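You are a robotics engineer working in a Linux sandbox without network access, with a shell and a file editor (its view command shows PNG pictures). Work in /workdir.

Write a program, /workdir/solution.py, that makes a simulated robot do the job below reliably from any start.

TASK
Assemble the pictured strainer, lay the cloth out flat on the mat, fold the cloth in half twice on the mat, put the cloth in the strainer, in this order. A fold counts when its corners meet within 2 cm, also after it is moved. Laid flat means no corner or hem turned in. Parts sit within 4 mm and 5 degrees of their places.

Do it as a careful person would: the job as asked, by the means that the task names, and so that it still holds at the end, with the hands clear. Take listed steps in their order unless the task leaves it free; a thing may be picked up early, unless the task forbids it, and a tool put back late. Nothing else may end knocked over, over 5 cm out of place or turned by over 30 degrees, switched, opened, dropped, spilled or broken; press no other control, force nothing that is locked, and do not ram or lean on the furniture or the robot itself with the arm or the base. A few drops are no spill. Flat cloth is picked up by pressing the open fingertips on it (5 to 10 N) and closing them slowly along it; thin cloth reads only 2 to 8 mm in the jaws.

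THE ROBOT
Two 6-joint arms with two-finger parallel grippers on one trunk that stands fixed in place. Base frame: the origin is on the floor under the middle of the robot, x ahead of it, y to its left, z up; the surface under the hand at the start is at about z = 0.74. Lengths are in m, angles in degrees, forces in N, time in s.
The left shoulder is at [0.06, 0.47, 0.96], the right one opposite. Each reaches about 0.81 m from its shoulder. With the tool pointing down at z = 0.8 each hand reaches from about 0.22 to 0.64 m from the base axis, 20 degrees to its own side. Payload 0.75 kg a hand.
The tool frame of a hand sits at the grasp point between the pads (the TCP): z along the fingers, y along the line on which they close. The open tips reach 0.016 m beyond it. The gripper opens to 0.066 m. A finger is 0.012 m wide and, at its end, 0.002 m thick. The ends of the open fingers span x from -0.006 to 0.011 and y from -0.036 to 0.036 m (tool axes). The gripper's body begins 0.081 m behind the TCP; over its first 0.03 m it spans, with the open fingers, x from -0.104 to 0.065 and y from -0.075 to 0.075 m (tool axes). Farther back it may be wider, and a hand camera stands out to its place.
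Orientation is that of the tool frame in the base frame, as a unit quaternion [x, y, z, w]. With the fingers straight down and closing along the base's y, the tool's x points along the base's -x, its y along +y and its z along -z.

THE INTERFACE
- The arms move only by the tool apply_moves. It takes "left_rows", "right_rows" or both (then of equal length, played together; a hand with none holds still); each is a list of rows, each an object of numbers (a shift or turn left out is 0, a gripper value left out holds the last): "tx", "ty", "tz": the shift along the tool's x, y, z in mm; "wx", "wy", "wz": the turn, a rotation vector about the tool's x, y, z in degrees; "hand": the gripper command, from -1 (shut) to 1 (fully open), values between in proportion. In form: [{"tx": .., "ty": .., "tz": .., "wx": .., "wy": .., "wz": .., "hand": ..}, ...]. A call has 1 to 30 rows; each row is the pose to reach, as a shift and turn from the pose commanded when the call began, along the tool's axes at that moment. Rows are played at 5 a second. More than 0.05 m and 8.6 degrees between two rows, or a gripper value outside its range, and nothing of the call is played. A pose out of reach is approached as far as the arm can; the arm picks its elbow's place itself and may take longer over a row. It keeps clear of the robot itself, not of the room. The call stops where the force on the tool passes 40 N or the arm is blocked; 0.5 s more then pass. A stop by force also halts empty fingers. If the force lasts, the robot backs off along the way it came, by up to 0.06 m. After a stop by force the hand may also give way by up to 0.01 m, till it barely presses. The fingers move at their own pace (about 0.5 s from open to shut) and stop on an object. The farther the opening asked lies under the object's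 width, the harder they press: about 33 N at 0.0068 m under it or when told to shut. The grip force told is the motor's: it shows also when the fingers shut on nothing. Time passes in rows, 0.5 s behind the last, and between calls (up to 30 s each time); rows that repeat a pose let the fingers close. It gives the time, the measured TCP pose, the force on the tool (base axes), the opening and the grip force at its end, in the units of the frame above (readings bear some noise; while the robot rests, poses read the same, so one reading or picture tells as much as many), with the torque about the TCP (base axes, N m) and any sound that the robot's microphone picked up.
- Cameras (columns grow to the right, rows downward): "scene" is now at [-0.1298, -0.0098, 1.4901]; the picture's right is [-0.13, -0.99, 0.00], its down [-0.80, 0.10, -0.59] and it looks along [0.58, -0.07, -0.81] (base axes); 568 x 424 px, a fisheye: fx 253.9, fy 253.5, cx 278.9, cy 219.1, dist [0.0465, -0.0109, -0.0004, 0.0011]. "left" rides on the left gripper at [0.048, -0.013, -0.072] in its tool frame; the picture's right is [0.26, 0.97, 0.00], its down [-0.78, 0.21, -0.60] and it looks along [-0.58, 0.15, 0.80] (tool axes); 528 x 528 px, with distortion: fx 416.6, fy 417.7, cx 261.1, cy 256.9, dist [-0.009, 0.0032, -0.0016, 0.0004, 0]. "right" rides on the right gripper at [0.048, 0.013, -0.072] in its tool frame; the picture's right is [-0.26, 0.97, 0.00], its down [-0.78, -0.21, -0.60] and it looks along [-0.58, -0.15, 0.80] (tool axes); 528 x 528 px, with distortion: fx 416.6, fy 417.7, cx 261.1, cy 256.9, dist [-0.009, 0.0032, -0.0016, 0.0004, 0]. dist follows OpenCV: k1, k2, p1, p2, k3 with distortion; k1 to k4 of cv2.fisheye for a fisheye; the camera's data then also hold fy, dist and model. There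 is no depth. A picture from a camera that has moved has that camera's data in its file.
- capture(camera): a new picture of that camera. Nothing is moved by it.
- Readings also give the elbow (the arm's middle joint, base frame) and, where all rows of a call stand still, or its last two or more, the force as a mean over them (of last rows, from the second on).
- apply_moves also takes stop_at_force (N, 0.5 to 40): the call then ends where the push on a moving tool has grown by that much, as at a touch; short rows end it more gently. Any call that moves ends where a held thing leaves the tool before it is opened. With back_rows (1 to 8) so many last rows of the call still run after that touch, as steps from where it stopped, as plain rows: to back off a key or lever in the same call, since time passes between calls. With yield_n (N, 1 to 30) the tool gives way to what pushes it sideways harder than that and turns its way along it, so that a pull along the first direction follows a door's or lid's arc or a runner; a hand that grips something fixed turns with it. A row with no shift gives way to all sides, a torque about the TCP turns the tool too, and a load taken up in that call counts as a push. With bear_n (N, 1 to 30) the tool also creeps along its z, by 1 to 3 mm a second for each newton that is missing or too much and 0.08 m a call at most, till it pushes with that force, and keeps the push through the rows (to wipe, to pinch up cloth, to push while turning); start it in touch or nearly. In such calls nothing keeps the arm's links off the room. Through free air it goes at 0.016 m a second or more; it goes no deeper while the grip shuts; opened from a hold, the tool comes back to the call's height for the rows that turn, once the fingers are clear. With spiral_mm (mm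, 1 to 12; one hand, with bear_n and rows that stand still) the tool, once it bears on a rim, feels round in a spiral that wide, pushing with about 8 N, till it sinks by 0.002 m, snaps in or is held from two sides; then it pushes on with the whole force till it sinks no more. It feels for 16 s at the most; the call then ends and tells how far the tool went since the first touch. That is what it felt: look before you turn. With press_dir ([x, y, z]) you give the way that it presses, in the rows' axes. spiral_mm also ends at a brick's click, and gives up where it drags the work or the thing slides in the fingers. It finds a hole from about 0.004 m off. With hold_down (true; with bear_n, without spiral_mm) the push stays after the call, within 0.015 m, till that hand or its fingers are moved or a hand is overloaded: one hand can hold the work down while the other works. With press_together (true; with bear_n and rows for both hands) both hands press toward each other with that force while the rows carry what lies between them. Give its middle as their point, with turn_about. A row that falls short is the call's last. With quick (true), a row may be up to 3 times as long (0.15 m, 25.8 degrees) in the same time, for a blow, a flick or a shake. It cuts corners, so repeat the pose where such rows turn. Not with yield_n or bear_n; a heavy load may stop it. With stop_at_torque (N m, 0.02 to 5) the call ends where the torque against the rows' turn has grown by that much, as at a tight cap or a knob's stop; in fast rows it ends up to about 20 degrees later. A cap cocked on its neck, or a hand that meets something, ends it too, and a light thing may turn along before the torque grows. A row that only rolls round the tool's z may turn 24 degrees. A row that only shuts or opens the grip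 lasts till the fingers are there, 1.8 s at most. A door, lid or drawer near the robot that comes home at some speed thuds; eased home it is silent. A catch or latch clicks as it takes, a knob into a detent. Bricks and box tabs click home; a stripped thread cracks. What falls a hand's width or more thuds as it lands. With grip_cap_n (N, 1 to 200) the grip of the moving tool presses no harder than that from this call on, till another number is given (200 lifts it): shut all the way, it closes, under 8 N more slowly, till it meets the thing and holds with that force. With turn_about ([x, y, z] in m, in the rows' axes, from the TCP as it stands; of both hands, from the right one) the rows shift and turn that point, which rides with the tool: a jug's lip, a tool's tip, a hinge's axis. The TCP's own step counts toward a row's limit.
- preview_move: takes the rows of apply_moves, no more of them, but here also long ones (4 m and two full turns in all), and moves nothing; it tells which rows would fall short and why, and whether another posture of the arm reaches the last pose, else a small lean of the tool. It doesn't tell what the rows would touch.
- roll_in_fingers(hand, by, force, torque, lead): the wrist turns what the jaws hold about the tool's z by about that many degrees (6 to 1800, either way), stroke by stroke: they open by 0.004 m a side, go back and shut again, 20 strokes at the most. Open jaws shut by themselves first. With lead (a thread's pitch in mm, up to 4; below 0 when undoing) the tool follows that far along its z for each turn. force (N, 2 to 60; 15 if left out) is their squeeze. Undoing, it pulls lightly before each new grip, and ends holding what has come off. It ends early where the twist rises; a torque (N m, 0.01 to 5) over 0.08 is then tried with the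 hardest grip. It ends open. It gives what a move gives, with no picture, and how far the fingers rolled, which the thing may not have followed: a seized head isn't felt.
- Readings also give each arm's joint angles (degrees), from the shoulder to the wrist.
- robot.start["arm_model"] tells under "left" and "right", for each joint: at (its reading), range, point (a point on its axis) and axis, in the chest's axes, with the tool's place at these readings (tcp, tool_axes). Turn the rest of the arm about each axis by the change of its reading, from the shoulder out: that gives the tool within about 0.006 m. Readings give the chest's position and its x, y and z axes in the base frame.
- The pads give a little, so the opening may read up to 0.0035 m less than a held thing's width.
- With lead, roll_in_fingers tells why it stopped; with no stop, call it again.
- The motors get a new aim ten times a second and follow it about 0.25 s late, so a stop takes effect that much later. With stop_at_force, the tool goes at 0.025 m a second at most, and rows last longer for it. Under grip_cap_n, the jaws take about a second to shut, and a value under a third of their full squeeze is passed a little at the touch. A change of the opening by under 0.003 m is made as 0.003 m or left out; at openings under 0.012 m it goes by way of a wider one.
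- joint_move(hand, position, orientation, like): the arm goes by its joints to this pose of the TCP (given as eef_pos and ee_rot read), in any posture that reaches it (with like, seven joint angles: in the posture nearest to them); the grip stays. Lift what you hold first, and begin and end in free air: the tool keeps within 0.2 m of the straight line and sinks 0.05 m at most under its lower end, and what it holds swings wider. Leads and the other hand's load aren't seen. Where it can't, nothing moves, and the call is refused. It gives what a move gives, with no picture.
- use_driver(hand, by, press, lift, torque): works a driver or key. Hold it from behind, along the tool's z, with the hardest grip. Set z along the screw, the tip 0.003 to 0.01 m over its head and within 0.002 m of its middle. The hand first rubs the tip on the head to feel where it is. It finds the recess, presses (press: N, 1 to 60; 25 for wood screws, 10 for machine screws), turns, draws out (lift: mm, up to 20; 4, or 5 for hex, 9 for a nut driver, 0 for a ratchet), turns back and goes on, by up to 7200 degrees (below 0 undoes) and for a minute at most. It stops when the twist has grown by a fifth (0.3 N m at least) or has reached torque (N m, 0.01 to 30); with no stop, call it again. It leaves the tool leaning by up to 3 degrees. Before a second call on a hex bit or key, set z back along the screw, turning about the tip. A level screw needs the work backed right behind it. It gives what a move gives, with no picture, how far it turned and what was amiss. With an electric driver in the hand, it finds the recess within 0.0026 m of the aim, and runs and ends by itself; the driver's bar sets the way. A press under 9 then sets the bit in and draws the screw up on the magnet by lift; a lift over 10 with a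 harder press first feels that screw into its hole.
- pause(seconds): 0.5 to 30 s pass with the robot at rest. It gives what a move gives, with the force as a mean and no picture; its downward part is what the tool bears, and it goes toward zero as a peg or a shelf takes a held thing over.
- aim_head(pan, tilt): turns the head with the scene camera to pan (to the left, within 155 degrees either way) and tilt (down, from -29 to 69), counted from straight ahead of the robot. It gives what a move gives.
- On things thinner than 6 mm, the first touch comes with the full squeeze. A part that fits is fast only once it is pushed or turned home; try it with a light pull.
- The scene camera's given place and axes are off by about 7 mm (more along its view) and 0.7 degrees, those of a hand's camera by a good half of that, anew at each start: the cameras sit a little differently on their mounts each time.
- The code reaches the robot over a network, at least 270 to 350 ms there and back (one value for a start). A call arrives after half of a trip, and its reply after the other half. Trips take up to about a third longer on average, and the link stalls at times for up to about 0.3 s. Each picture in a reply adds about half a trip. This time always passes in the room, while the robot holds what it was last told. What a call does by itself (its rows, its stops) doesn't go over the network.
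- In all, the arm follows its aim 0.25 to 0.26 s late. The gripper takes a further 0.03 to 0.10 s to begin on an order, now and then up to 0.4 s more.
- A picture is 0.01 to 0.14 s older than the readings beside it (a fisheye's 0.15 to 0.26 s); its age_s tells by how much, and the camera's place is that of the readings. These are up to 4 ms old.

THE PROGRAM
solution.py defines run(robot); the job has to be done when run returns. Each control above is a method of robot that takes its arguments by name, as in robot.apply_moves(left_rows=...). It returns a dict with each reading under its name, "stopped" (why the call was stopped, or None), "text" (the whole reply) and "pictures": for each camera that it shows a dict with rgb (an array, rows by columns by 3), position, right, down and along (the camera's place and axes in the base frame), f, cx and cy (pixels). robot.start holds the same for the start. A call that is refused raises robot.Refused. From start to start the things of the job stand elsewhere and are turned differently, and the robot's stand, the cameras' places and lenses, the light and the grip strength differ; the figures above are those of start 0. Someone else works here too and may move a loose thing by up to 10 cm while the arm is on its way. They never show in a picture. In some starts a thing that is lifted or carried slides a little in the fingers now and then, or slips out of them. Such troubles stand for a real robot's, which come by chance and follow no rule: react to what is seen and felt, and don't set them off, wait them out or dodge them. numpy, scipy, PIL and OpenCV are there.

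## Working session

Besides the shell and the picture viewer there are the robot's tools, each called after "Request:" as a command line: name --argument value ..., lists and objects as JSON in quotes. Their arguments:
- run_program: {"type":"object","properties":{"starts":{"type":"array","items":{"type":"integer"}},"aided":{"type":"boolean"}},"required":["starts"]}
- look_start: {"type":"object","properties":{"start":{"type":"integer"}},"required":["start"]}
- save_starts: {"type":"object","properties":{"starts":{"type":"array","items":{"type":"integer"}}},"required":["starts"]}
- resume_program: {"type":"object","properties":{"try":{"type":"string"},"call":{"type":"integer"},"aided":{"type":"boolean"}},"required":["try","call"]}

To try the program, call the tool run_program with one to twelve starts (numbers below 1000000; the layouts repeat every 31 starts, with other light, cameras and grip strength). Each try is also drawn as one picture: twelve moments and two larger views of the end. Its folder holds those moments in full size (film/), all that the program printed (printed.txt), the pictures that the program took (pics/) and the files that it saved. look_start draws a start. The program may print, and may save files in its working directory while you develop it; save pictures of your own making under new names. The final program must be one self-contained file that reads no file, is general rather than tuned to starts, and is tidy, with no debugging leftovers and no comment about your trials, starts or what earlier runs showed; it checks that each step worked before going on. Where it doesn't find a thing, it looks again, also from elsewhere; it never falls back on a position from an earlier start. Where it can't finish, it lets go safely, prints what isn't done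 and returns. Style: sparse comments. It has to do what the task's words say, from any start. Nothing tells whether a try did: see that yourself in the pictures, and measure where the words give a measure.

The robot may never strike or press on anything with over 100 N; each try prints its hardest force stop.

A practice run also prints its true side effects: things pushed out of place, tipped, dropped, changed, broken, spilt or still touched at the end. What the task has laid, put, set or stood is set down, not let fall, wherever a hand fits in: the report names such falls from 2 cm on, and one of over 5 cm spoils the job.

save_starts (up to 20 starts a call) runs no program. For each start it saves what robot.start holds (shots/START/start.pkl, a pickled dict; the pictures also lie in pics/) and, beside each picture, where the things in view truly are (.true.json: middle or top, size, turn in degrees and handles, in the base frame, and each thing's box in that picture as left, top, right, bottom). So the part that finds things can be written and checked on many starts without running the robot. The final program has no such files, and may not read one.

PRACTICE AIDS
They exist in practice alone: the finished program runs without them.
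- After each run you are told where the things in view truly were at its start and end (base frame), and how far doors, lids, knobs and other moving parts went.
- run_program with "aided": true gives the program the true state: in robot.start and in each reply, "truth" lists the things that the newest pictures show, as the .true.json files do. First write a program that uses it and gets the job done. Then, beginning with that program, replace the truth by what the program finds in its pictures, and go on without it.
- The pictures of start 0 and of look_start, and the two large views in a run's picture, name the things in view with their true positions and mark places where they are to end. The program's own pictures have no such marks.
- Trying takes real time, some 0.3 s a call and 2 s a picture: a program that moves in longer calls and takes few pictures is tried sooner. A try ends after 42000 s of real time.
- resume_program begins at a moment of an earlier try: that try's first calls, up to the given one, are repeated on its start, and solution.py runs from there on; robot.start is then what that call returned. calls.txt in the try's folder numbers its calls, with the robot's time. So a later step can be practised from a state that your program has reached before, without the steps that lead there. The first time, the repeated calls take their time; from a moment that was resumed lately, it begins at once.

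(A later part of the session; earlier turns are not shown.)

```bash
cd /workdir && cat src/70_cloth.py
```

```text
# ---------------------------------------------------------------- handling the cloth

PRESS = 6.0
EMPTY = 0.0007
FIRM = 0.0014
LEANS = np.array([np.zeros(3)] + [toward(way) * size for size in range(4, 62, 4) for way in range(0, 360, 30)])
# The open fingertips close along a heading and meet at the spot, while the hand slides that way by so much.
# Slack is how far the heading may be changed; another try is made so much farther along it.
Pinch = collections.namedtuple('Pinch', 'spot closing opening slide slack creep press gap', defaults=(0, 0, 0, PRESS, 0))
# Letting go: the hands' lean, how far they open, how far they then sweep on, and how far they rise while opening.
Release = collections.namedtuple('Release', 'lean opening sweep lift')
PLAIN, LOW, SWEEP = Release(0, 0.03, 0, 0), Release(0, 0.04, 0, -0.007), Release(30, 0.016, 0.028, 0.005)


def upright(T):
    """A tool's lean, as a rotation vector in degrees, and its orientation without it."""
    lean = unit(np.cross(T[:3, 2], UP)) * np.degrees(np.arccos(min(1, -T[2, 2])))
    return lean, turn(-np.radians(lean)) @ T[:3, :3]


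def pairings(options):
    """Choices of one (cost, poses...) for each arm in which the arms keep apart: their costs and first poses, cheapest first."""
    for choice in sorted(itertools.product(*options.values()), key=lambda c: sum(option[0] for option in c)):
        poses = {arm: option[1] for arm, option in zip(options, choice)}
        if len(choice) == 1 or (all(hand_gap(A, B) > 0.011 for A, B in zip(choice[0][1:], choice[1][1:]))
                                and arm_gap({arm: arm.reach(T, margin=-3) for arm, T in poses.items()}) > 0.008):
            yield sum(option[0] for option in choice), poses


def together(options):
    return next(pairings(options), (np.inf, None))


def part(routes, first, end=None):
    return {arm: route[first:end] for arm, route in routes.items()}


def stage(routes, index):
    return {arm: route[index] for arm, route in routes.items()}


def standing(point, R, opening):
    """The pose in which the lowest edge of the fingertips is as high as the point below their middle."""
    return pose(point + UP * (0.006 * abs(R[2, 0]) + opening / 2 * abs(R[2, 1])) - R[:, 2] * TIP, R)


class Handling:
    """Looking at, pinching, carrying and releasing cloth with one hand or both."""

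    def __init__(self, rig, mat, sieve):
        self.rig, self.mat = rig, mat
        self.middle = mat[:3, 3]
        self.note_strainer(sieve)

    def note_strainer(self, sieve):
        dish = sieve @ inverse(SIEVE_SEAT)
        self.sieve = sieve
        self.obstacles = [(DISH, dish), (SIEVE, sieve)] + [(RAIL, dish @ seat) for seat in RAIL_SEATS]

    def ground(self, p):
        if square_distance(self.sieve, p) < 0.101:
            return self.sieve[2, 3] + MESH_HEIGHT
        return MAT_TOP if square_distance(self.mat, p) < MAT_HALF else TABLE

    def crowding(self, T):
        """A cost for a hand close to the strainer, the table or what stands behind the mat; infinite if too close."""
        body = apply(T, HAND.points)
        low = body[body[:, 2] < 0.85]
        room = body[body[:, 0] > 0.22, 2].min(initial=1) - MAT_TOP + 0.005
        if len(low):
            room = min([room] + [shape.distance(S, low) for shape, S in self.obstacles])
        behind = body[body[:, 1] < self.middle[1] + 0.3] - self.middle
        beyond = (behind[:, 0] - MAT_HALF - 0.15 * behind[:, 2]).max(initial=0)
        return np.inf if room < 0.003 else 100 * (max(0, 0.012 - room) + beyond)

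    # ------------------------------------------------------------ looking

    def viewpoints(self, arm, centre, radius, yaws):
        """Costs and poses from which the hand camera sees a circle on the table, steeply and whole."""
        marks = centre + np.array([toward(way) * radius * size for way in range(0, 360, 30) for size in (0.6, 1)])
        found = []
        for yaw, lean, row in itertools.product(yaws, range(-18, 31, 6), (-0.2, -0.1, 0)):
            T = arm.viewpoint(centre, tool_down(yaw, lean), 0.12 + 1.7 * radius, row)
            if T[2, 3] > SAFE_HEIGHT + 0.05 and arm.reach(T, margin=4) is not None:
                own = apply(inverse(T @ arm.mount), marks)
                seen = View.sample(~arm.fingers, own[:, :2] / own[:, 2:] * arm.lens[0] + arm.lens[1])
                found.append((lean / 20 + 10 * (1 - seen.mean()) + self.crowding(T), T))
        return sorted(found, key=lambda option: option[0])[:20]

    def look(self, centre, radius=0.19):
        """Two pictures of the cloth's place: one from each free hand, or both from the hand that gets there."""
        centre = at(centre, self.ground(centre))
        options = {arm: self.viewpoints(arm, centre, radius, arm.bearing(centre) * np.array([1, 0.6, 0.2]))
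                   for arm in self.rig.arms if arm not in self.rig.holding}
        options = {arm: found for arm, found in options.items() if found}
        if len(options) == 2 and abs(centre[1]) < 0.2 and together(options)[1]:
            self.rig.go(together(options)[1])
            return Sight([self.rig.look(arm) for arm in options], centre)
        views = []
        for arm in sorted(options, key=lambda arm: options[arm][0][0] - arm.side * centre[1] * 10)[:1]:
            turned = [] if self.rig.holding else -arm.side * np.array([55, 43])
            for found in (options[arm], self.viewpoints(arm, centre, radius, turned)):
                for _, T in found[:1]:
                    self.rig.go({arm: T})
                    views.append(self.rig.look(arm))
        if not views:
            raise Failed('no hand camera gets to see the cloth')
        return Sight(views, centre)

    def find(self, guess=None, radius=0.19):
        """A sight of the whole cloth."""
        def places():
            if guess is not None:
                yield guess
            self.rig.park()
            yield from cloth_places(self.rig.look())
            yield from (self.middle + [dx, dy, 0] for dx, dy in ((0.08, 0.33), (0, 0), (-0.05, -0.325), (0, 0.55)))

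        for place in places():
            with contextlib.suppress(Failed):
                sight = self.look(place, radius)
                if sight.found and not sight.whole:
                    sight = self.look(sight.middle, 0.22)
                if sight.found:
                    return sight
        raise Failed('the cloth was not found')

    # ------------------------------------------------------------ planning

    def grips(self, arm, pinch, flip):
        """Costs and tool poses for the pinch, with the hand camera on one side of the closing line."""
        found, others = [], [other.tool(other.goal) for other in self.rig.holding]
        for swerve, lean in itertools.product(np.arange(-pinch.slack, pinch.slack + 1, 15), range(-44, 45, 4)):
            closing = pinch.closing + swerve
            end = standing(at(pinch.spot, self.ground(pinch.spot)), tool_down(closing + flip, lean), pinch.opening)
            T = shifted(end, -toward(pinch.closing) * pinch.slide)
            if all(arm.reach(S, margin=2) is not None for S in (T, backed(T, 0.05), end)) and all(hand_gap(T, S) > 0.015 for S in others):
                cost = abs(swerve) / 15 + abs(lean) / 20 + abs(wrap(closing + flip - arm.bearing(pinch.spot))) / 120 + self.crowding(T)
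                found += [(cost, T, end)] * bool(cost < np.inf and self.crowding(end) < np.inf)
        return found

    def holds(self, arm, point, before, swing, lean):
        """Costs and poses with the fingertips at point that follow the pose before, turned by swing and leaned as wanted."""
        leaned, R = upright(before)
        roll = arm.reach(before, margin=-3)[5]
        twists = (0, 9, -9) if abs(roll) > 2.6 else (0,)
        costs = norm(LEANS - lean) / 10 + (norm(LEANS - leaned) / 12) ** 2
        for i, twist in itertools.product(np.argsort(costs), twists):
            S = turn(np.radians(LEANS[i])) @ spin(swing + twist) @ R
            T = pose(point - S[:, 2] * TIP, S)
            joints = arm.reach(T, margin=2)
            if joints is not None and abs(joints[5] - roll) < 2.8 and self.crowding(T) < 2:
                yield costs[i] + abs(twist) / 10, T, nudged(before, difference(T, before) / 2)

    def plan(self, poses, routes, turns=None, lean=0):
        """Cost and routes of poses that take the fingertips through the points, turning them about the vertical by so many degrees."""
        begin = {arm: arm.reach(T, margin=-3) for arm, T in poses.items()}
        if any(q is None for q in begin.values()):
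            return np.inf, None
        total, legs = 0, []
        for i in range(len(next(iter(routes.values())))):
            for count in (1, 20, 90):
                cost, leg = together({arm: list(itertools.islice(self.holds(
                    arm, np.array(routes[arm][i], float), T, np.diff(turns[arm], prepend=0)[i] if turns else 0, lean), count))
                    for arm, T in poses.items()})
                if leg:
                    break
            else:
                dbg('no leg', i, [routes[arm][i] for arm in routes]) if os.environ.get('LEGS') else None  # DBG
                return np.inf, None
            total, poses, legs = total + cost, leg, legs + [leg]
        planned = {arm: [leg[arm] for leg in legs] for arm in poses}
        try:
            self.rig.lines(planned, 0.03, begin)
        except Failed:
            return np.inf, None
        return total / len(legs), planned

    def choose(self, pinches, routes=None, turns=None):
        """The cost and the poses of the best way to make the pinches and then follow the routes."""
        options = {(arm, flip): self.grips(arm, pinch, flip) for arm, pinch in pinches.items() for flip in (90, -90)}
        best = np.inf, None
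        for flips in itertools.product((90, -90), repeat=len(pinches)):
            for cost, poses in itertools.islice(pairings({arm: options[arm, flip] for arm, flip in zip(pinches, flips)}), 0, 12, 4):
                if cost < best[0] and self.way_up(poses):
                    cost += self.plan(poses, routes, turns)[0] if routes else 0
                    best = min(best, (cost, poses), key=lambda b: b[0])
                    if cost < np.inf:
                        break
        return best

    # ------------------------------------------------------------ touching

    def way_up(self, poses, sweep=np.zeros(3)):
        """Routes that take the hands from these poses, after a level sweep, up to a safe height."""
        routes = {}
        for arm, T in poses.items():
            p, back = tips(T) + sweep, at(-T[:3, 2], 0)
            routes[arm] = [p, p + back * 0.02 + UP * 0.035, at(p + back * 0.06, max(SAFE_HEIGHT, p[2] + 0.06))][0 if sweep.any() else 1:]
        return self.plan(poses, routes)[1]

    def come_down(self, poses, ends, openings):
        """Bring the hands from above, the way they would leave the poses, to the ends; a hand that has no part makes room."""
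        rig, above = self.rig, self.way_up(poses)
        if not above:
            raise Failed('the hands do not get down to the cloth')
        if len(poses) + len(rig.holding) == 1:
            rig.park(rig.other(*poses))
        rig.go(stage(above, -1), openings)
        return rig.follow({arm: [above[arm][0], T] for arm, T in ends.items()}, 0.025)

    def pinch(self, pinches, poses, least=FIRM, tries=3, most=FULL_OPEN):
        """Come down on the cloth and pinch it; a hand that gets too little tries again, wider. True if every hand holds some.

        A hand that reads more than most has caught several layers: it tries again, narrower.
        """
        rig, arms = self.rig, list(poses)
        self.come_down(poses, {arm: backed(T, 0.016) for arm, T in poses.items()}, {arm: pinches[arm].opening for arm in arms})
        rig.holding += arms
        for left in reversed(range(tries)):
            if rig.stopped or not self.gather(pinches, poses):
                return False
            if max(arm.width for arm in arms) > most:
                wider, most = -0.012, FULL_OPEN
            else:
                wider, arms = 0.012, [arm for arm in arms if arm.width < least]
            if not arms or not left:
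                break
            pinches = {arm: pinches[arm]._replace(spot=pinches[arm].spot + toward(pinches[arm].closing) * pinches[arm].creep,
                                                  opening=min(pinches[arm].opening + wider, FULL_OPEN)) for arm in arms}
            poses = {arm: shifted(poses[arm], toward(pinches[arm].closing) * pinches[arm].creep) for arm in arms}
            rig.follow({arm: [shifted(arm.tool(arm.goal), UP * 0.004)] for arm in arms}, widths=dict.fromkeys(arms, 0.02))
            rig.follow({arm: [backed(T, 0.016)] for arm, T in poses.items()}, 0.008, widths={arm: pinches[arm].opening for arm in arms})
        return self.has_cloth()

    def smooth(self, strokes, height):
        """Stroke outward over a corner with each shut hand, at that height, press it down and draw it on by the stroke's slide."""
        poses = self.choose(strokes)[1]
        if not poses:
            raise Failed('the hands do not reach the cloth\'s corners')
        begin = {arm: shifted(T, UP * height - toward(strokes[arm].closing) * 0.03) for arm, T in poses.items()}
        done = (self.come_down(begin, begin, 0.0) and self.rig.follow({arm: [shifted(T, UP * height)] for arm, T in poses.items()}, 0.008)
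                and self.gather(strokes, poses))
        self.withdraw(list(poses))
        return done

    def creep(self, routes):
        """Follow the routes in short moves, taking out after each what the joints have lagged."""
        paths = self.rig.lines(routes, 0.0075)
        for i in range(len(next(iter(paths.values())))):
            if not self.rig.play(part(paths, i, i + 1), stop_at_force=25):
                return False
            dbg('creep', [(mm(difference(arm.tool(), arm.tool(arm.goal)))[:3].tolist(), dbg_lower_tip(arm)) for arm in paths])  # DBG
            for arm in paths:
                arm.bias = arm.bias + 0.7 * np.clip(arm.goal - arm.q, -0.02, 0.02)
        return True

    def drag(self, routes, opening):
        """Press the fingertips on the cloth at the first poses and draw it through the others, making up for the arms' lag."""
        rig, arms, begin = self.rig, list(routes), stage(routes, 0)
        done = self.come_down(begin, {arm: shifted(T, UP * 0.016) for arm, T in begin.items()}, opening)
        rig.settle(arms, 0.002, 1, 2)
        lead = dict.fromkeys(arms, np.zeros(3))
        for i in [*range(len(routes[arms[0]])), -1]:
            poses = stage(routes, i)
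            done = done and rig.follow({arm: [shifted(T, lead[arm])] for arm, T in poses.items()}, 0.008, forces=dict.fromkeys(arms, -4.5 * UP))
            lead = {arm: np.clip(lead[arm] + 0.5 * at(tips(T) - tips(arm.tool()), 0), -0.015, 0.015) for arm, T in poses.items()}
            dbg('drawn', i, [(mm(tips(arm.tool()) - tips(T)).tolist(), last_force(arm)) for arm, T in poses.items()]); dbg_layers('D', self)  # DBG
        rig.follow({arm: [shifted(arm.tool(), UP * z) for z in (0.002, 0.02)] for arm in arms}, 0.01)
        self.withdraw(arms)
        return done

    def draw(self, spots, middles, swings):
        """Draw the cloth with a shut hand on each spot, so that its middle passes through the points, turned by the swings."""
        pinches = {arm: Pinch(spot, heading(spot - middles[0]), 0, slack=90) for arm, spot in spots.items()}
        points = {arm: [at(p + spin(s) @ (spot - middles[0]), MAT_TOP + 0.008) for p, s in zip(middles[1:], swings[1:])] for arm, spot in spots.items()}
        turns = dict.fromkeys(spots, swings[1:])
        poses = self.choose(pinches, points, turns)[1]
        if not poses:
            raise Failed('the hands do not reach across the cloth')
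        routes = self.plan(poses, points, turns)[1]
        dbg('draw', [[int(norm(upright(T)[0])) for T in [poses[arm]] + route] for arm, route in routes.items()])  # DBG
        return self.drag({arm: [standing(at(tips(T), MAT_TOP + 0.002), T[:3, :3], 0.004) for T in [poses[arm]] + route] for arm, route in routes.items()}, 0.0)

    def gather(self, pinches, poses):
        """Press the open fingertips down and close them slowly."""
        rig, arms = self.rig, list(poses)
        rig.settle(arms, 0.002, 1, 2)
        if not rig.follow({arm: [shifted(T, -UP * 0.001)] for arm, T in poses.items()}, 0.006):
            return False
        rig.play({arm: [arm.goal] * 2 for arm in arms}, None, {arm: np.outer([0.5, 1], -pinches[arm].press * UP) for arm in arms})
        dbg('pressed', [(arm.name, mm(difference(arm.tool(), T)), last_force(arm), np.round(T[:3, 0], 1), int(norm(upright(T)[0]))) for arm, T in poses.items()])  # DBG
        shares = np.linspace(0, 1, 6)[1:]
        slides = {arm: toward(pinches[arm].closing) * pinches[arm].slide for arm in arms}
        routes = {arm: [shifted(T, slides[arm] * s) for s in shares] for arm, T in poses.items()}
        forces = {arm: 50 * slides[arm] - pinches[arm].press * UP for arm in arms}
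        widths = {arm: pinch.opening + (pinch.gap - pinch.opening) * shares for arm, pinch in pinches.items()}
        done = rig.play(rig.lines(routes, 0.05), widths, forces)
        if not done and 'left the tool' in rig.stopped:
            # A first wrinkle that slips from between the fingers ends the call early.
            done = rig.follow(part(routes, -1), widths={arm: widths[arm][-1] for arm in arms}, forces=forces)
        dbg('pinched', [(arm.name, arm.width, mm(difference(arm.tool(), routes[arm][-1]))[:3]) for arm in arms], [round(pinches[arm].opening * 1000) for arm in arms])  # DBG
        return done

    def has_cloth(self):
        return not self.rig.stopped and all(arm.width > EMPTY for arm in self.rig.holding)

    def held_at(self):
        return {arm: tips(arm.tool(arm.goal)) for arm in self.rig.holding}

    def carry(self, routes, turns=None, step=0.025, lean=0):
        """Take the fingertips through the routes. True if the cloth is still held at the end."""
        planned = self.plan({arm: arm.tool(arm.goal) for arm in routes}, routes, turns, lean)[1]
        if not planned:
            raise Failed('the hands do not reach the cloth\'s place')
        self.rig.follow(planned, step)
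        return self.has_cloth()

    def release(self, style=PLAIN, way=np.zeros(3), keep=()):
        """Open while the hands move along way, which unrolls the pinched hem, and rise. The arms in keep hold on."""
        rig = self.rig
        poses, rig.holding = {arm: arm.tool(arm.goal) for arm in rig.holding if arm not in keep}, list(keep)
        way = way * (style.sweep > 0)
        ends = self.plan(poses, {arm: [tips(T) + way * style.opening / 2 + UP * style.lift] for arm, T in poses.items()})[1]
        paths = rig.lines({arm: [nudged(T, difference(ends[arm][0] if ends else T, T) * s) for s in (1 / 3, 2 / 3, 1)] for arm, T in poses.items()}, 0.05)
        rig.play(paths, {arm: np.linspace(0, style.opening, len(path) + 1)[1:] for arm, path in paths.items()})
        self.withdraw(list(poses), way * style.sweep)

    def withdraw(self, arms, sweep=np.zeros(3)):
        poses = {arm: arm.tool(arm.goal) for arm in arms}
        straight = {arm: [shifted(T, UP * 0.1)] for arm, T in poses.items()}
        self.rig.follow(self.way_up(poses, sweep) or self.way_up(poses) or straight, 0.018)

    def put_down(self):
        """Lower whatever the hands still hold, and let go."""
        points = self.held_at()
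        with contextlib.suppress(Failed):
            if max(p[2] for p in points.values()) > MAT_TOP + 0.03:
                low = {arm: np.clip(at(p, 0), self.middle + [-0.12, -0.12, 0.02], self.middle + [0.1, 0.35, 0.02]) for arm, p in points.items()}
                self.carry({arm: [at(low[arm], p[2]), low[arm]] for arm, p in points.items()})
        self.release()

    def attempt(self, step, *arguments):
        """Run a step; what it leaves in the hands is put down. True if it came to its end."""
        done = False
        dbg_time(); dbg('STEP', step.__name__)  # DBG
        with contextlib.suppress(Failed, self.rig.robot.Refused):
            step = dbg_trouble(step)  # DBG
            done = step(*arguments)
        if self.rig.holding:
            self.put_down()
        dbg('DONE', step.__name__, done, dbg_widths(self))  # DBG
        return done
```

```bash
cd /workdir && cat src/20_arm.py
```

```text
# ---------------------------------------------------------------- arms

JOINTS = [0, 1, 3, 4, 5, 6]
FULL_OPEN = 0.066
TIP = 0.016
# The soft joints: spring rates, sag per N m of gravity torque and half the friction band.
STIFFNESS = np.array([43.0, 265.0, 227.0, 10.4, 37.0, 10.4])
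SAG = np.radians([0.0, 0.19, 0.22, 1.6, 0.6, 0.0])
BAND = np.radians([0.22, 0.58, 0.35, 0.08, 0.05, 0.2])
# Spread of the unknown errors: the arm's base pose, the joints' zeros and the camera's mount.
ERROR_SPREAD = np.r_[[0.005] * 3, [0.01] * 3, [0.015] * 3, [0.05] * 3, [0.003] * 3, [0.005] * 3]
SAFE_HEIGHT = 0.87
TRUNK = [(0.171, 0.6, 0.85), (0.15, 0.19, 0.97)]
FOREARM_RADIUS = 0.03
HAND = Shape([[(-8, -22, -30), (8, 22, 0)], [(-18, -46, -81), (18, 46, -30)], [(-35, -76, -102), (35, 76, -76)],
              [(-122, -25, -150), (0, 25, -100)], [(30, -27, -100), (65, 27, -66)], [(-35, -35, -230), (35, 35, -100)]],
             None, spacing=15)
HAND_CORNERS = np.array([corner for box in HAND.boxes for corner in itertools.product(*box.T)])


def tips(T):
    return apply(T, [0, 0, TIP])


def hand_gap(A, B):
    return min(HAND.distance(A, apply(B, HAND.points)), HAND.distance(B, apply(A, HAND.points)))


def arm_gap(joints):
    """The least distance between the two arms' hands and forearms at these joint angles."""
    hands = [arm.tool(q) for arm, q in joints.items()]
    forearms = [np.linspace(*arm.chain(q)[1][[2, 4]], 20) for arm, q in joints.items()]
    return min(hand_gap(*hands), *(HAND.distance(T, line) - FOREARM_RADIUS for T, line in zip(hands, forearms[::-1])))


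class Arm:
    """Kinematics, calibration and command state of one arm. Joint angles are as the motors read them."""

    def __init__(self, name, start):
        model = start['arm_model'][name]
        chest = np.array(start['chest position'])
        self.name = name
        self.side = 1 if name == 'left' else -1
        self.home = np.radians(model['at'])[JOINTS]
        self.limits = np.radians(model['range'])[JOINTS]
        self.points = np.array(model['point'])[JOINTS] + chest
        self.axes = unit(np.array(model['axis'])[JOINTS])
        self.tcp = pose(np.array(model['tcp']) + chest, orthonormal(np.array(model['tool_axes']).T))
        self.shoulder = self.points[1]
        camera = View(start['pictures'][name], 1)
        self.given_mount, self.lens = inverse(self.tcp) @ camera.given, (camera.f, camera.c)
        self.set_errors(np.zeros(18))
        self.q = self.goal = self.aim = self.home.copy()
        self.lost = True
        self.way = np.zeros(6)
        self.bias = np.zeros(6)
        self.width = start[name + '_width']
        self.balance = np.ones(3)
        self.fingers = None

    def set_errors(self, errors):
        self.base = nudged(pose(self.shoulder), errors[:6]) @ pose(-self.shoulder)
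        self.zeros = errors[6:12]
        self.mount = nudged(self.given_mount, errors[12:])

    def chain(self, q):
        R, t = np.eye(3), np.zeros(3)
        points, axes = np.empty((6, 3)), np.empty((6, 3))
        for i in range(6):
            points[i], axes[i] = R @ self.points[i] + t, R @ self.axes[i]
            Q = turn(axes[i] * (q[i] - self.home[i]))
            R, t = Q @ R, Q @ (t - points[i]) + points[i]
        return pose(t, R) @ self.tcp, points, axes

    def jacobian(self, q):
        T, points, axes = self.chain(q)
        return T, np.r_[np.cross(axes, T[:3, 3] - points).T, axes.T]

    def solve(self, target, q):
        """Joint angles that put the nominal chain at the target, or None."""
        for _ in range(30):
            T, J = self.jacobian(q)
            error = difference(target, T)
            if np.abs(error).max() < 2e-5:
                return q
            step = np.linalg.solve(J.T @ J + 1e-6 * np.eye(6), J.T @ error)
            q = q + step * min(1, 0.6 / np.abs(step).max())
        return None

    def tool(self, q=None):
        """Where the tool truly is."""
        return self.base @ self.chain((self.q if q is None else q) + self.zeros)[0]

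    def reach(self, T, near=None, margin=3.0):
        """Joint angles for a true tool pose, elbow up and clear of the trunk, limits and singularities, or None."""
        target = inverse(self.base) @ T
        wrist = apply(target, [0, 0, -norm(self.points[4] - self.tcp[:3, 3])])
        if (np.abs(wrist) < [0.18, 0.25, 1.09]).all():
            return None
        wrist = wrist - self.shoulder
        if norm(wrist) > norm(self.points[2] - self.shoulder) + norm(self.points[4] - self.points[2]):
            return None
        if near is None:
            q = np.radians([heading(wrist) * self.axes[0, 2], 20, 95, 0, 50, 0])
            seed, _, axes = self.chain(q)
            q[5] = difference(target, seed)[3:] @ axes[5]
        else:
            q = near + self.zeros
        q = self.solve(target, q)
        if q is None:
            return None
        q = wrap(q, 2 * np.pi) - self.zeros
        low = np.maximum(self.limits[:, 0], np.radians([-180, -180, 22, -130, 8, -180]))
        high = np.minimum(self.limits[:, 1], np.radians([180, 180, 165, 130, 180, 180]))
        if not np.all((q > low + np.radians(margin)) & (q < high - np.radians(margin))):
            return None
        hand = np.abs(apply(self.chain(q)[0], HAND_CORNERS))
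        return None if any((hand < np.add(box, 0.001 * margin)).all(1).any() for box in TRUNK) else q

    def command(self, q, force):
        """The joint command that brings the arm to q against gravity and friction, and pushes with force."""
        T, points, axes = self.chain(q)
        masses = [((points[1] + points[2]) / 2, 0.8, 1), ((points[2] + points[4]) / 2, 0.7, 2),
                  (points[4] + 0.09 * T[:3, 2], 0.6, 5)]
        gravity = sum((np.cross(p - points, -9.8 * m * UP) * axes).sum(1) * (np.arange(6) <= last)
                      for p, m, last in masses)
        torque = np.cross(axes, T[:3, 3] - points) @ force
        return q - SAG * gravity + BAND * self.way + self.bias + torque / STIFFNESS

    def read(self, reply):
        q = np.radians(reply[self.name + '_joint angles'])[JOINTS]
        T, J = self.jacobian(q)
        error = np.array(reply[self.name + '_eef_pos']) - T[:3, 3]
        self.q = q + J[:3].T @ np.linalg.solve(J[:3] @ J[:3].T + 0.01 * np.eye(3), error)
        self.width = reply[self.name + '_width']

    def bearing(self, p):
        return heading(np.asarray(p)[:2] - self.shoulder[:2])

    def drawn_in(self, T, distance):
        return shifted(T, -toward(self.bearing(T[:3, 3])) * distance)

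    def leaned_out(self, R, p, degrees):
        return turn(np.cross(toward(self.bearing(p)), UP) * np.radians(degrees)) @ R

    def viewpoint(self, target, R, distance, pixel_row=-0.2):
        """The tool pose from which the hand camera sees the target, a little off the fingers' side of the picture."""
        ray = R @ self.mount[:3, :3] @ unit([0, pixel_row, 1])
        return pose(target - ray * distance - R @ self.mount[:3, 3], R)


class Rig:
    """The robot: both arms, in true poses, and the cameras."""

    def __init__(self, robot):
        self.robot = robot
        self.left, self.right = self.arms = Arm('left', robot.start), Arm('right', robot.start)
        self.scene_error = np.zeros(6)
        self.scene_balance = np.ones(3)
        self.stopped = None
        self.holding = []

    def other(self, arm):
        return self.right if arm is self.left else self.left

    def take(self, reply):
        for arm in self.arms:
            arm.read(reply)
        self.stopped = reply['stopped'] or next((line for line in reply['text'].splitlines() if 'out of reach' in line), None)

    def look(self, arm=None):
        """A picture of the arm's hand camera, or of the scene camera."""
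        name = arm.name if arm else 'scene'
        picture = self.robot.capture(camera=name)['pictures'][name]
        if arm is None:
            view = View(picture, self.scene_balance)
            view.T = nudged(view.given, self.scene_error)
        else:
            view = View(picture, arm.balance, arm.fingers)
            q = arm.solve(view.given @ inverse(arm.given_mount), arm.q)
            view.q = arm.q = arm.q if q is None else q
            view.T = arm.tool() @ arm.mount
        view.arm = arm
        dbg_view(view)  # DBG
        return view

    def rise(self, arm, height, width=None):
        """Straight up, drawing in toward the shoulder if the arm would not reach."""
        T = arm.tool(arm.goal)
        for inward in np.arange(0, 0.2, 0.01):
            goal = arm.drawn_in(shifted(T, UP * height), inward)
            if arm.reach(goal, arm.goal) is not None:
                return self.move(arm, goal, step=0.025, width=width)

    def vantage(self, arm, target, yaw, lean, distance, pixel_row):
        """The reachable pose nearest to the wanted one from which the hand camera sees the target, or None."""
        for extra in (0, 4, 8, 12, 16, 20, 24, 28, 32, 36, 40, 45, 50, -8, -16, -24):
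            R = arm.leaned_out(tool_down(yaw, lean), target, extra)
            T = arm.viewpoint(target, R, distance + 0.002 * max(extra, 0), pixel_row)
            if T[2, 3] > SAFE_HEIGHT and arm.reach(T, margin=4) is not None and self.way({arm: T}):
                return T

    def look_at(self, arm, target, yaw, lean, distance, pixel_row=-0.1):
        """A list with the picture from that vantage, if there is one."""
        T = self.vantage(arm, target, yaw, lean, distance, pixel_row)
        if T is None:
            return []
        self.go({arm: T})
        return [self.look(arm)]

    def rest(self, seconds):
        self.take(self.robot.pause(seconds=seconds))

    def sync(self, arm, q):
        """Go to q by a joint move, after which the commanded pose is known."""
        arm.way, arm.bias = np.sign(q - arm.q), np.zeros(6)
        aim = arm.command(q, np.zeros(3))
        T = arm.chain(aim)[0]
        with contextlib.suppress(self.robot.Refused):
            self.take(self.robot.joint_move(hand=arm.name, position=T[:3, 3].tolist(),
                                            orientation=Rotation.from_matrix(T[:3, :3]).as_quat().tolist(),
                                            like=np.insert(np.degrees(aim), 2, 0.0).tolist()))
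            arm.goal, arm.aim, arm.lost = q, aim, False

    def play(self, paths, widths=None, forces=None, **options):
        """Follow joint paths of equal length. Widths and forces may be given per arm, as one value or one per row."""
        count = len(next(iter(paths.values())))
        aims, grips = {}, {}
        for arm, path in paths.items():
            push = np.broadcast_to((forces or {}).get(arm, np.zeros(3)), (count, 3))
            aims[arm] = [arm.aim]
            for before, q, force in zip([arm.goal] + list(path), path, push):
                arm.way = np.where(np.abs(q - before) > np.radians(0.03), np.sign(q - before), arm.way)
                aims[arm].append(arm.command(q, force))
            if (widths or {}).get(arm) is not None:
                grips[arm] = np.broadcast_to(widths[arm], count)
            arm.goal = path[-1]
        rows = []
        for i in range(count):
            steps = [difference(arm.chain(a[i + 1])[0], arm.chain(a[i])[0]) for arm, a in aims.items()]
            parts = int(max(max(norm(s[:3]) / 0.048, np.degrees(norm(s[3:])) / 8.3) for s in steps)) + 1
            rows += [(i, {arm: a[i] + (a[i + 1] - a[i]) * k / parts for arm, a in aims.items()})
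                     for k in range(1, parts + 1)]
        for first in range(0, len(rows), 30):
            batch = rows[first:first + 30]
            call = {arm.name + '_rows': [self.row(arm, row[arm], grips[arm][i] if arm in grips else None)
                                         for i, row in batch] for arm in paths}
            self.take(self.robot.apply_moves(**call, **options))
            for arm in paths:
                arm.aim = batch[-1][1][arm]
            dbg_play(self, paths, forces, first + 30 >= len(rows))  # DBG
            if self.stopped:
                for arm in paths:
                    arm.goal, arm.lost, arm.bias = arm.q, True, np.zeros(6)
                    arm.aim = arm.command(arm.q, np.zeros(3))
                return False
        return True

    @staticmethod
    def row(arm, aim, width):
        step = inverse(arm.chain(arm.aim)[0]) @ arm.chain(aim)[0]
        values = np.r_[step[:3, 3] * 1000, np.degrees(rotvec(step[:3, :3]))]
        row = dict(zip(('tx', 'ty', 'tz', 'wx', 'wy', 'wz'), values.tolist()))
        if width is not None:
            row['hand'] = float(np.clip(2 * width / FULL_OPEN - 1, -1, 1))
        return row

    @staticmethod
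    def lines(routes, step, begin=None):
        """Joint paths along straight lines through each arm's poses, all arms passing them together."""
        paths = {arm: [begin[arm] if begin else arm.goal] for arm in routes}
        for leg in zip(*routes.values()):
            starts = [arm.tool(paths[arm][-1]) for arm in routes]
            moves = [difference(T, S) for T, S in zip(leg, starts)]
            count = int(max(max(norm(m[:3]) / step, np.degrees(norm(m[3:])) / 7) for m in moves)) + 1
            for arm, S, m in zip(routes, starts, moves):
                for k in range(1, count + 1):
                    T = nudged(S, m * k / count)
                    detours = (D for d in np.arange(0, 0.08, 0.003) for D in (arm.drawn_in(T, d), shifted(T, [d / 2, 0, 0])))
                    q = next((q for q in (arm.reach(D, paths[arm][-1], margin=0) for D in detours) if q is not None), None)
                    if q is None or np.abs(q - paths[arm][-1]).max() > 1:
                        raise Failed(f'the {arm.name} arm does not reach its way')
                    paths[arm].append(q)
        return {arm: path[1:] for arm, path in paths.items()}

    def follow(self, routes, step=0.035, **options):
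        for arm, route in routes.items():
            arm.bias = arm.bias * np.exp(-norm(route[-1][:3, 3] - arm.tool(arm.goal)[:3, 3]) / 0.1)
        return self.play(self.lines(routes, step), **options)

    def move(self, arm, *poses, step=0.035, width=None, force=np.zeros(3), **options):
        return self.follow({arm: poses}, step, widths={arm: width}, forces={arm: force}, **options)

    def travel(self, goals, widths=None):
        """Free moves by the joints, for hands that are above the things on the table."""
        paths = {}
        for arm, T in goals.items():
            q = arm.reach(T, margin=0)
            if q is None:
                raise Failed(f'the {arm.name} arm does not reach its goal')
            if arm.lost:
                self.sync(arm, arm.q)
            paths[arm], arm.bias = q, np.zeros(6)
        count = 1
        for arm, q in paths.items():
            marks = [arm.tool(arm.goal + (q - arm.goal) * t) for t in np.linspace(0, 1, 9)]
            moves = np.array([difference(b, a) for a, b in zip(marks, marks[1:])])
            count = max(count, int(8 * max(norm(moves[:, :3]).max() / 0.044, np.degrees(norm(moves[:, 3:]).max()) / 7.8)) + 1)
        return self.play({arm: np.linspace(arm.goal, q, count + 1)[1:] for arm, q in paths.items()},
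                         widths if isinstance(widths, dict) else dict.fromkeys(paths, widths))

    def way(self, goals):
        """Stages of free moves to the goals in which the arms keep apart, or None."""
        def apart(stages):
            joints = [{arm: arm.goal for arm in self.arms}]
            for stage in stages:
                joints.append(joints[-1] | {arm: arm.reach(T, margin=0) for arm, T in stage.items()})
            return all(q is not None for qs in joints for q in qs.values()) and all(
                arm_gap({arm: a[arm] + (b[arm] - a[arm]) * t for arm in a}) > least
                for a, b in zip(joints, joints[1:]) for t in np.linspace(0.1, 1, 12))

        least = min(0.008, arm_gap({arm: arm.goal for arm in self.arms}))
        free = [arm for arm in self.arms if arm not in self.holding]
        back = {arm: shifted(arm.tool(arm.goal), [0, 0.09 * arm.side, 0.01]) for arm in free}
        short = {arm: shifted(T, [0, 0.09 * arm.side, 0.01]) for arm, T in goals.items()}
        parked = {arm: self.parked(arm) for arm in free}
        ways = [[goals], [short, goals], [back, goals], [back, short, goals], [parked, goals], [back, parked, goals],
                [parked, short, goals]]
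        return next(filter(apart, ways), None)

    def go(self, goals, widths=FULL_OPEN):
        """Free moves at a safe height; a free arm makes room."""
        for _ in range(3):
            for arm in self.arms:
                if arm not in self.holding and tips(arm.tool())[2] < SAFE_HEIGHT - 0.025:
                    self.rise(arm, SAFE_HEIGHT - tips(arm.tool(arm.goal))[2])
            way = self.way(goals)
            dbg('NO WAY') if not way else None  # DBG
            if way and all(self.travel(stage, widths) for stage in way):
                return
            for arm in set(self.arms) - set(self.holding):
                with contextlib.suppress(Failed):
                    self.move(arm, shifted(arm.tool(arm.goal), [0, 0.05 * arm.side, 0]))
        raise Failed('the hands are in each other\'s way')

    def settle(self, arms, tolerance=0.001, turn_tolerance=0.5, tries=4):
        """Correct what sag and friction have left between the arms and their goals."""
        for _ in range(tries):
            off = [arm for arm in arms if not self.arrived(arm, tolerance, turn_tolerance)]
            if not off:
                return True
            for arm in off:
                error = arm.goal - arm.q
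                error[np.abs(error) < np.radians([0.05, 0.05, 0.05, 0.12, 0.08, 0.25])] = 0
                arm.way = np.where(error * arm.way > 0, arm.way, np.where(error == 0, arm.way, np.sign(error) * 0.9))
                arm.bias = arm.bias + 0.7 * np.clip(error, -0.04, 0.04)
            self.play({arm: [arm.goal] for arm in off})
        return all(self.arrived(arm, tolerance, turn_tolerance) for arm in arms)

    @staticmethod
    def arrived(arm, tolerance, turn_tolerance):
        error = difference(arm.tool(arm.goal), arm.tool())
        return norm(error[:3]) < tolerance and np.degrees(norm(error[3:])) < turn_tolerance

    def grip(self, arms, width, force=np.zeros(3), **options):
        return self.play({arm: [arm.goal] for arm in arms}, {arm: width for arm in arms},
                         {arm: force for arm in arms}, **options)

    @staticmethod
    def parked(arm):
        return pose([0.34, 0.56 * arm.side, 0.98], tool_down(0))

    def park(self, *arms):
        away = [arm for arm in arms or self.arms if norm(difference(arm.tool(), self.parked(arm))) > 0.05 or arm.width < 0.06]
        if away:
            self.go({arm: self.parked(arm) for arm in away})
```

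```bash
cd /workdir && for r in 024 025 026 027 028 029 030 031 032 033 034 035; do for d in runs/${r}_start*; do n=$(grep -c "in sieve" $d/dbg.txt 2>/dev/null); [ "$n" != "0" ] && echo -n "$d "; done; done; echo; grep -n "def " src_v026/78_fold.py src_v033/78_fold.py | cut -c1-150
```

```text
runs/034_start15 grep: src_v026/78_fold.py: No such file or directory
grep: src_v033/78_fold.py: No such file or directory
```

```bash
cd /workdir && ls src_v026 src_v033 exp; grep -l -i "stow\|sieve" runs/0[123]*/dbg.txt | xargs grep -c -i "STEP stow\|STEP put\|STEP lift_into\|STEP lay_in\|STOW" | grep -v ":0"; grep -h "STEP" runs/02[4-9]*/dbg.txt runs/03[0-5]*/dbg.txt | awk '{print $5}' | sort | uniq -c
```

```text
exp:
a1.py
a2.py
arch.py
common.py
e1.py
e10.py
e11.py
e12.py
e13.py
e2.py
e3.py
e4.py
e5.py
e6.py
e7.py
e8.py
e9.py
edge.py
mat.py
mat_032.py
mat_033.py
p1.py
r1.py
r2.py
r3.py
r4.py
two.py
zed.py

src_v026:
10_core.py
15_shapes.py
20_arm.py
30_calibration.py
40_parts.py
50_assembly.py
60_cloth_vision.py
70_cloth.py
75_steps.py
85_dbg.py

src_v033:
10_core.py
15_shapes.py
20_arm.py
30_calibration.py
40_parts.py
50_assembly.py
60_cloth_vision.py
70_cloth.py
75_steps.py
85_dbg.py
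runs/018_start0/dbg.txt:1
runs/018_start1/dbg.txt:1
runs/018_start10/dbg.txt:3
runs/018_start11/dbg.txt:1
runs/018_start3/dbg.txt:1
runs/018_start7/dbg.txt:1
runs/018_start8/dbg.txt:5
runs/019_start0/dbg.txt:5
runs/019_start11/dbg.txt:2
runs/019_start2/dbg.txt:1
runs/019_start4/dbg.txt:3
runs/019_start6/dbg.txt:5
runs/019_start8/dbg.txt:1
runs/020_start0/dbg.txt:1
runs/020_start1/dbg.txt:1
runs/020_start10/dbg.txt:1
runs/020_start11/dbg.txt:1
runs/020_start2/dbg.txt:6
runs/020_start3/dbg.txt:1
runs/020_start4/dbg.txt:1
runs/020_start5/dbg.txt:1
runs/020_start6/dbg.txt:1
runs/020_start7/dbg.txt:1
runs/020_start9/dbg.txt:1
runs/021_start4/dbg.txt:1
runs/021_start5/dbg.txt:2
runs/021_start6/dbg.txt:1
runs/021_start7/dbg.txt:2
runs/021_start9/dbg.txt:2
runs/022_start9/dbg.txt:1
runs/023_start0/dbg.txt:1
runs/023_start1/dbg.txt:1
runs/023_start2/dbg.txt:1
runs/023_start3/dbg.txt:1
runs/023_start4/dbg.txt:1
runs/023_start5/dbg.txt:1
runs/023_start6/dbg.txt:1
runs/023_start7/dbg.txt:1
runs/023_start8/dbg.txt:1
runs/024_start0/dbg.txt:2
runs/024_start1/dbg.txt:2
runs/024_start10/dbg.txt:2
runs/024_start11/dbg.txt:2
runs/024_start2/dbg.txt:2
runs/024_start4/dbg.txt:2
runs/024_start5/dbg.txt:2
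runs/024_start6/dbg.txt:2
runs/024_start7/dbg.txt:2
runs/025_start0/dbg.txt:2
runs/025_start1/dbg.txt:1
runs/025_start10/dbg.txt:2
runs/025_start11/dbg.txt:1
runs/025_start2/dbg.txt:4
runs/025_start3/dbg.txt:8
runs/025_start4/dbg.txt:2
runs/025_start5/dbg.txt:1
runs/025_start6/dbg.txt:2
runs/025_start7/dbg.txt:2
runs/026_start0/dbg.txt:4
runs/026_start10/dbg.txt:2
runs/026_start11/dbg.txt:4
runs/026_start2/dbg.txt:1
runs/026_start3/dbg.txt:2
runs/026_start4/dbg.txt:4
runs/026_start6/dbg.txt:1
runs/026_start7/dbg.txt:4
runs/026_start8/dbg.txt:4
runs/026_start9/dbg.txt:4
runs/027_start0/dbg.txt:3
runs/027_start1/dbg.txt:4
runs/027_start10/dbg.txt:1
runs/027_start11/dbg.txt:1
runs/027_start3/dbg.txt:2
runs/027_start4/dbg.txt:2
runs/027_start5/dbg.txt:3
runs/027_start7/dbg.txt:2
runs/027_start8/dbg.txt:2
runs/027_start9/dbg.txt:6
runs/030_start0/dbg.txt:1
runs/030_start1/dbg.txt:2
runs/030_start2/dbg.txt:1
runs/030_start3/dbg.txt:2
runs/030_start4/dbg.txt:2
runs/030_start5/dbg.txt:2
runs/030_start6/dbg.txt:2
runs/030_start7/dbg.txt:2
runs/030_start8/dbg.txt:2
runs/030_start9/dbg.txt:2
runs/031_start1/dbg.txt:2
runs/031_start10/dbg.txt:2
runs/031_start11/dbg.txt:2
runs/031_start3/dbg.txt:1
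runs/031_start4/dbg.txt:2
runs/031_start5/dbg.txt:1
runs/031_start6/dbg.txt:2
runs/031_start7/dbg.txt:2
runs/031_start8/dbg.txt:1
runs/031_start9/dbg.txt:2
runs/032_start10/dbg.txt:3
runs/032_start11/dbg.txt:1
runs/032_start2/dbg.txt:4
runs/032_start3/dbg.txt:2
runs/032_start4/dbg.txt:4
runs/032_start5/dbg.txt:2
runs/032_start6/dbg.txt:4
runs/032_start7/dbg.txt:2
runs/032_start8/dbg.txt:3
runs/032_start9/dbg.txt:1
runs/033_start0/dbg.txt:2
runs/033_start10/dbg.txt:1
runs/033_start2/dbg.txt:1
runs/033_start3/dbg.txt:1
runs/033_start4/dbg.txt:2
runs/033_start5/dbg.txt:1
runs/033_start6/dbg.txt:1
runs/033_start7/dbg.txt:1
runs/033_start8/dbg.txt:1
runs/033_start9/dbg.txt:1
runs/034_start15/dbg.txt:1
runs/036_start11/dbg.txt:3
runs/036_start2/dbg.txt:1
runs/036_start3/dbg.txt:1
runs/036_start5/dbg.txt:1
runs/037_start13/dbg.txt:1
runs/037_start15/dbg.txt:1
runs/037_start4/dbg.txt:1
runs/037_start7/dbg.txt:2
    155 corner
      5 find_strainer
      2 fold_again
      4 fold_once
    151 hem
     26 lay_by_corners
      1 lift_into_sieve
     28 open_out
      2 pat
      1 slide
     11 square_up
      2 turn_strip
```

```bash
cd /workdir && for f in exp/e*.py exp/two.py exp/edge.py; do echo "$f: $(grep -h 'def ' $f | sed 's/ *def //; s/(.*//' | tr '\n' ' ')"; done; for s in 0 1 2 4 5 6 7 10 11; do echo "== 024 $s"; grep -i -E "STOW|FOLD|Z " runs/024_start$s/dbg.txt | tail -4 | cut -c1-200; done
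```

```text
exp/e1.py: run 
exp/e10.py: clear_sieve cloth_trials attempt report variant run 
exp/e11.py: clear_sieve cloth_trials attempt report variant run 
exp/e12.py: clear_sieve cloth_trials attempt report variant run 
exp/e13.py: clear_sieve cloth_trials attempt report variant run 
exp/e2.py: run 
exp/e3.py: run 
exp/e4.py: cloth_trials attempt run 
exp/e5.py: cloth_trials attempt report run 
exp/e6.py: clear_sieve cloth_trials attempt report run 
exp/e7.py: clear_sieve cloth_trials attempt report variant run 
exp/e8.py: clear_sieve cloth_trials attempt report variant run 
exp/e9.py: clear_sieve cloth_trials attempt report variant run 
exp/edge.py: zlog fold_once sideways side_route clamp_job clamp fold_again stow 
exp/two.py: probe fold_again close 
exp/edge.py: zlog fold_once sideways side_route clamp_job clamp fold_again stow 
== 024 0
[141 315s p20] stow [0.3842 0.015  0.744 ]
[141 315s p20] fold plan 3.0514 [('right', array([0.3541, 0.0455]), 87)] -135.0
[160 369s p23] stow [0.3842 0.015  0.744 ]
[160 369s p23] fold plan 2.6658 [('right', array([ 0.3643, -0.0163]), -3)] -135.0
== 024 1
[182 386s p29] stow [0.3815 0.06   0.744 ]
[182 386s p29] fold plan 3.4506 [('right', array([0.283 , 0.0116]), 14)] -135.0
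[206 429s p31] stow [0.3815 0.06   0.744 ]
[206 429s p31] fold plan 3.5742 [('right', array([ 0.2525, -0.0217]), 8)] -135.0
== 024 2
[177 387s p22] stow [0.3827 0.015  0.744 ]
[177 387s p22] fold plan 2.5556 [('right', array([ 0.3401, -0.0417]), 0)] -135.0
[196 426s p25] stow [0.3827 0.015  0.744 ]
[196 426s p25] fold plan 2.9121 [('right', array([ 0.3749, -0.0013]), -19)] -135.0
== 024 4
[262 574s p28] stow [0.3745 0.015  0.744 ]
[262 574s p28] fold plan 2.3925 [('right', array([ 0.3372, -0.0159]), 6)] -135.0
[281 618s p31] stow [0.3745 0.015  0.744 ]
[281 618s p31] fold plan 2.6606 [('right', array([ 0.3491, -0.0257]), -8)] -135.0
== 024 5
[214 496s p26] stow [0.3811 0.015  0.744 ]
[214 496s p26] fold plan 2.6812 [('right', array([0.2746, 0.0363]), 65)] -135.0
[245 558s p29] stow [0.3811 0.015  0.744 ]
[245 558s p29] fold plan 2.8043 [('right', array([ 0.4212, -0.04  ]), -39)] -135.0
== 024 6
[169 376s p21] stow [0.385 0.015 0.744]
[169 376s p21] fold plan 4.2569 [('right', array([0.3815, 0.0788]), 100)] -135.0
[189 436s p24] stow [0.385 0.015 0.744]
[189 436s p24] fold plan 2.5635 [('right', array([ 0.3448, -0.018 ]), 5)] -135.0
== 024 7
[156 340s p23] stow [0.3749 0.015  0.744 ]
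[156 340s p23] fold plan 2.8114 [('right', array([0.3442, 0.0416]), 76)] -135.0
[176 399s p26] stow [0.3749 0.015  0.744 ]
[176 399s p26] fold plan 2.6034 [('right', array([ 0.3472, -0.0165]), -2)] -135.0
== 024 10
[157 331s p23] stow [0.3778 0.015  0.744 ]
[157 331s p23] fold plan 2.6557 [('right', array([0.2573, 0.0729]), 73)] -135.0
[182 373s p25] stow [0.3778 0.015  0.744 ]
[182 373s p25] fold plan 2.7622 [('right', array([ 0.3431, -0.0498]), -26)] -135.0
== 024 11
[131 278s p17] stow [0.3747 0.015  0.744 ]
[131 278s p17] fold plan 2.4289 [('right', array([ 0.269 , -0.0116]), 18)] -135.0
[146 318s p19] stow [0.3747 0.015  0.744 ]
[146 318s p19] fold plan 2.3171 [('right', array([ 0.2918, -0.0111]), 12)] -135.0
```

```bash
cd /workdir && cat src/85_dbg.py | sed -n 1,260p | grep -n "def \|DBG =" ; grep -n -A22 "def dbg_bite" src/85_dbg.py; cat build.py
```

```text
5:DBG = dict(pics_on=True, zed=None, hems=0, limit=1300, again=0, calls=[], notes=[], t=0.0, truth={}, n=0, pics=0, file=None, draw=os.environ.get('DRAW'))
9:def dbg(*a):
15:def note(tag, **k):
19:def dbg_view(view):
24:def dbg_play(rig, paths, forces, last):
32:def dbg_fit(pairs, T, seen, agree):
48:def mm(d):
52:def dbg_image(name, im):
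57:def truth(name):
62:    def __init__(s, robot):
66:    def keep(s, r):
72:    def __getattr__(s, name):
73:        def call(**k):
89:def recorded(fn):
90:    def run(robot):
107:def last_force(arm):
111:def dbg_sight(s):
127:def which(robot):
131:def true_corners(mat):
136:def show(tag, mat):
143:def restore(robot):
164:def dbg_cloth(tag, work, pairs=None):
175:def dbg_ids(work, p, count=1):
179:def dbg_off(work, p):
183:def dbg_widths(work):
191:def dbg_time():
196:def dbg_pairs(work, crease, closing):
208:def dbg_flat(work):
213:def dbg_mark(work, quad):
220:def dbg_layers(tag, work):
232:def dbg_trouble(step):
233:    def run(*a):
244:def dbg_lower_tip(arm):
248:def dbg_keep(rig, mat, sieve):
256:def dbg_bite(work, arm):
256:def dbg_bite(work, arm):
257-    """The corners near the fingertips, in the tool's axes from the tips."""
258-    if truth('cloth'):
259-        c = apply(inverse(arm.tool()), true_corners(work.mat)) - [0, 0, TIP]
260-        dbg('bite', arm.name, np.round(c[norm(c) < 0.06] * 1000).astype(int).tolist())
"""build.py MAIN [final | RUN:CALL...]: concatenates src/ with the given main into solution.py; starts embed stored calibrations"""
import sys,glob,re,pickle,zlib,base64
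main=sys.argv[1]; final=sys.argv[2:]==['final']
parts=[f for f in sorted(glob.glob('/workdir/src/[0-8]*.py')) if not(final and 'dbg' in f)]+main.split('+')
s=''.join(open(f).read() for f in parts)
if final: s=''.join(l for l in s.splitlines(True) if not l.rstrip().endswith('# DBG')); s=re.sub(r'\n{4,}','\n\n\n',s).rstrip()+'\n'
else:
    states={}
    for spec in sys.argv[2:]:
        if spec=='fresh':
            for g in glob.glob('/workdir/state/*.pkl'):
                st=pickle.load(open(g,'rb'))[1]; states[-1-st['start']]=dict(st,truth={'mat':st['truth']['mat']})
            continue
        run,call=spec.split(':'); t=[float(l.split()[1]) for l in open(f'/workdir/runs/{run}/calls.txt') if l.split()[0]==call][0]
        states[t]=pickle.load(open(f"/workdir/state/{re.search(r'start([0-9]+)',run)[1]}.pkl",'rb'))[1]
    s+='\n\nrun = recorded(run)\nSTATES = '+repr(base64.b64encode(zlib.compress(pickle.dumps(states))).decode())+'\n'
open('/workdir/solution.py','w').write(s); compile(s,'solution.py','exec')
```

Request:
resume_program --try "037_start13" --call 530 --aided true

```text
start 13: the program ran to its end; ended at 1218 s after 141 calls; force stops 0; side effects: none; picture: runs/045_start13/film.png
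truly, at the start (base frame, m): bearer rail middle [0.658, -0.268, 0.757], turned -90.0 degrees; bearer rail middle [0.562, -0.332, 0.757], turned -94.0 degrees; bearer rail middle [0.731, -0.298, 0.757], turned -85.0 degrees; strainer middle [0.388, 0.343, 0.758], turned -87.0 degrees; cloth middle [0.601, 0.319, 0.76], its own corners [[0.666, 0.402, 0.741], [0.634, 0.314, 0.741], [0.578, 0.258, 0.741], [0.609, 0.376, 0.766]], 25% lying open; mat top [0.453, 0.05, 0.744], turned 90.0 degrees; strain sieve top [0.388, 0.343, 0.751], turned -87.0 degrees
truly, at the end (base frame, m): bearer rail middle [0.397, -0.274, 0.791], turned -90.0 degrees; bearer rail middle [0.322, -0.274, 0.791], turned -90.0 degrees; bearer rail middle [0.472, -0.274, 0.791], turned -90.0 degrees; strainer middle [0.396, -0.275, 0.809], turned -90.0 degrees; cloth middle [0.391, -0.294, 0.811], its own corners [[0.463, -0.353, 0.804], [0.462, -0.345, 0.815], [0.461, -0.344, 0.816], [0.466, -0.336, 0.803]], 23% lying open; mat top [0.453, 0.05, 0.744], turned 90.0 degrees; strain sieve top [0.396, -0.275, 0.802], turned -90.0 degrees; stoneware dish middle [0.398, -0.275, 0.765], turned -90.0 degrees
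```

Request:
resume_program --try "037_start7" --call 393 --aided true

```text
start 7: the program ran to its end; ended at 1011 s after 169 calls; force stops 0; side effects: none; picture: runs/046_start7/film.png
truly, at the start (base frame, m): bearer rail middle [0.557, -0.435, 0.757], turned -92.0 degrees; bearer rail middle [0.603, -0.37, 0.757], turned -90.0 degrees; bearer rail middle [0.653, -0.29, 0.757], turned -98.0 degrees; strainer middle [0.385, 0.282, 0.758], turned -84.0 degrees; cloth middle [0.596, 0.262, 0.756], its own corners [[0.646, 0.353, 0.741], [0.627, 0.245, 0.741], [0.562, 0.154, 0.741], [0.618, 0.323, 0.742]], 25% lying open; mat top [0.453, -0.05, 0.744], turned 90.0 degrees; strain sieve top [0.385, 0.282, 0.751], turned -84.0 degrees; stoneware dish middle [0.398, -0.375, 0.765], turned -90.0 degrees
truly, at the end (base frame, m): bearer rail middle [0.323, -0.374, 0.791], turned -90.0 degrees; bearer rail middle [0.398, -0.374, 0.791], turned -90.0 degrees; bearer rail middle [0.473, -0.376, 0.791], turned -90.0 degrees; strainer middle [0.397, -0.374, 0.809], turned -90.0 degrees; cloth middle [0.397, -0.365, 0.815], its own corners [[0.464, -0.455, 0.804], [0.459, -0.446, 0.804], [0.459, -0.274, 0.828], [0.348, -0.326, 0.836]], 26% lying open; mat top [0.453, -0.05, 0.744], turned 90.0 degrees; strain sieve top [0.397, -0.374, 0.802], turned -90.0 degrees; stoneware dish middle [0.398, -0.375, 0.765], turned -90.0 degrees
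```

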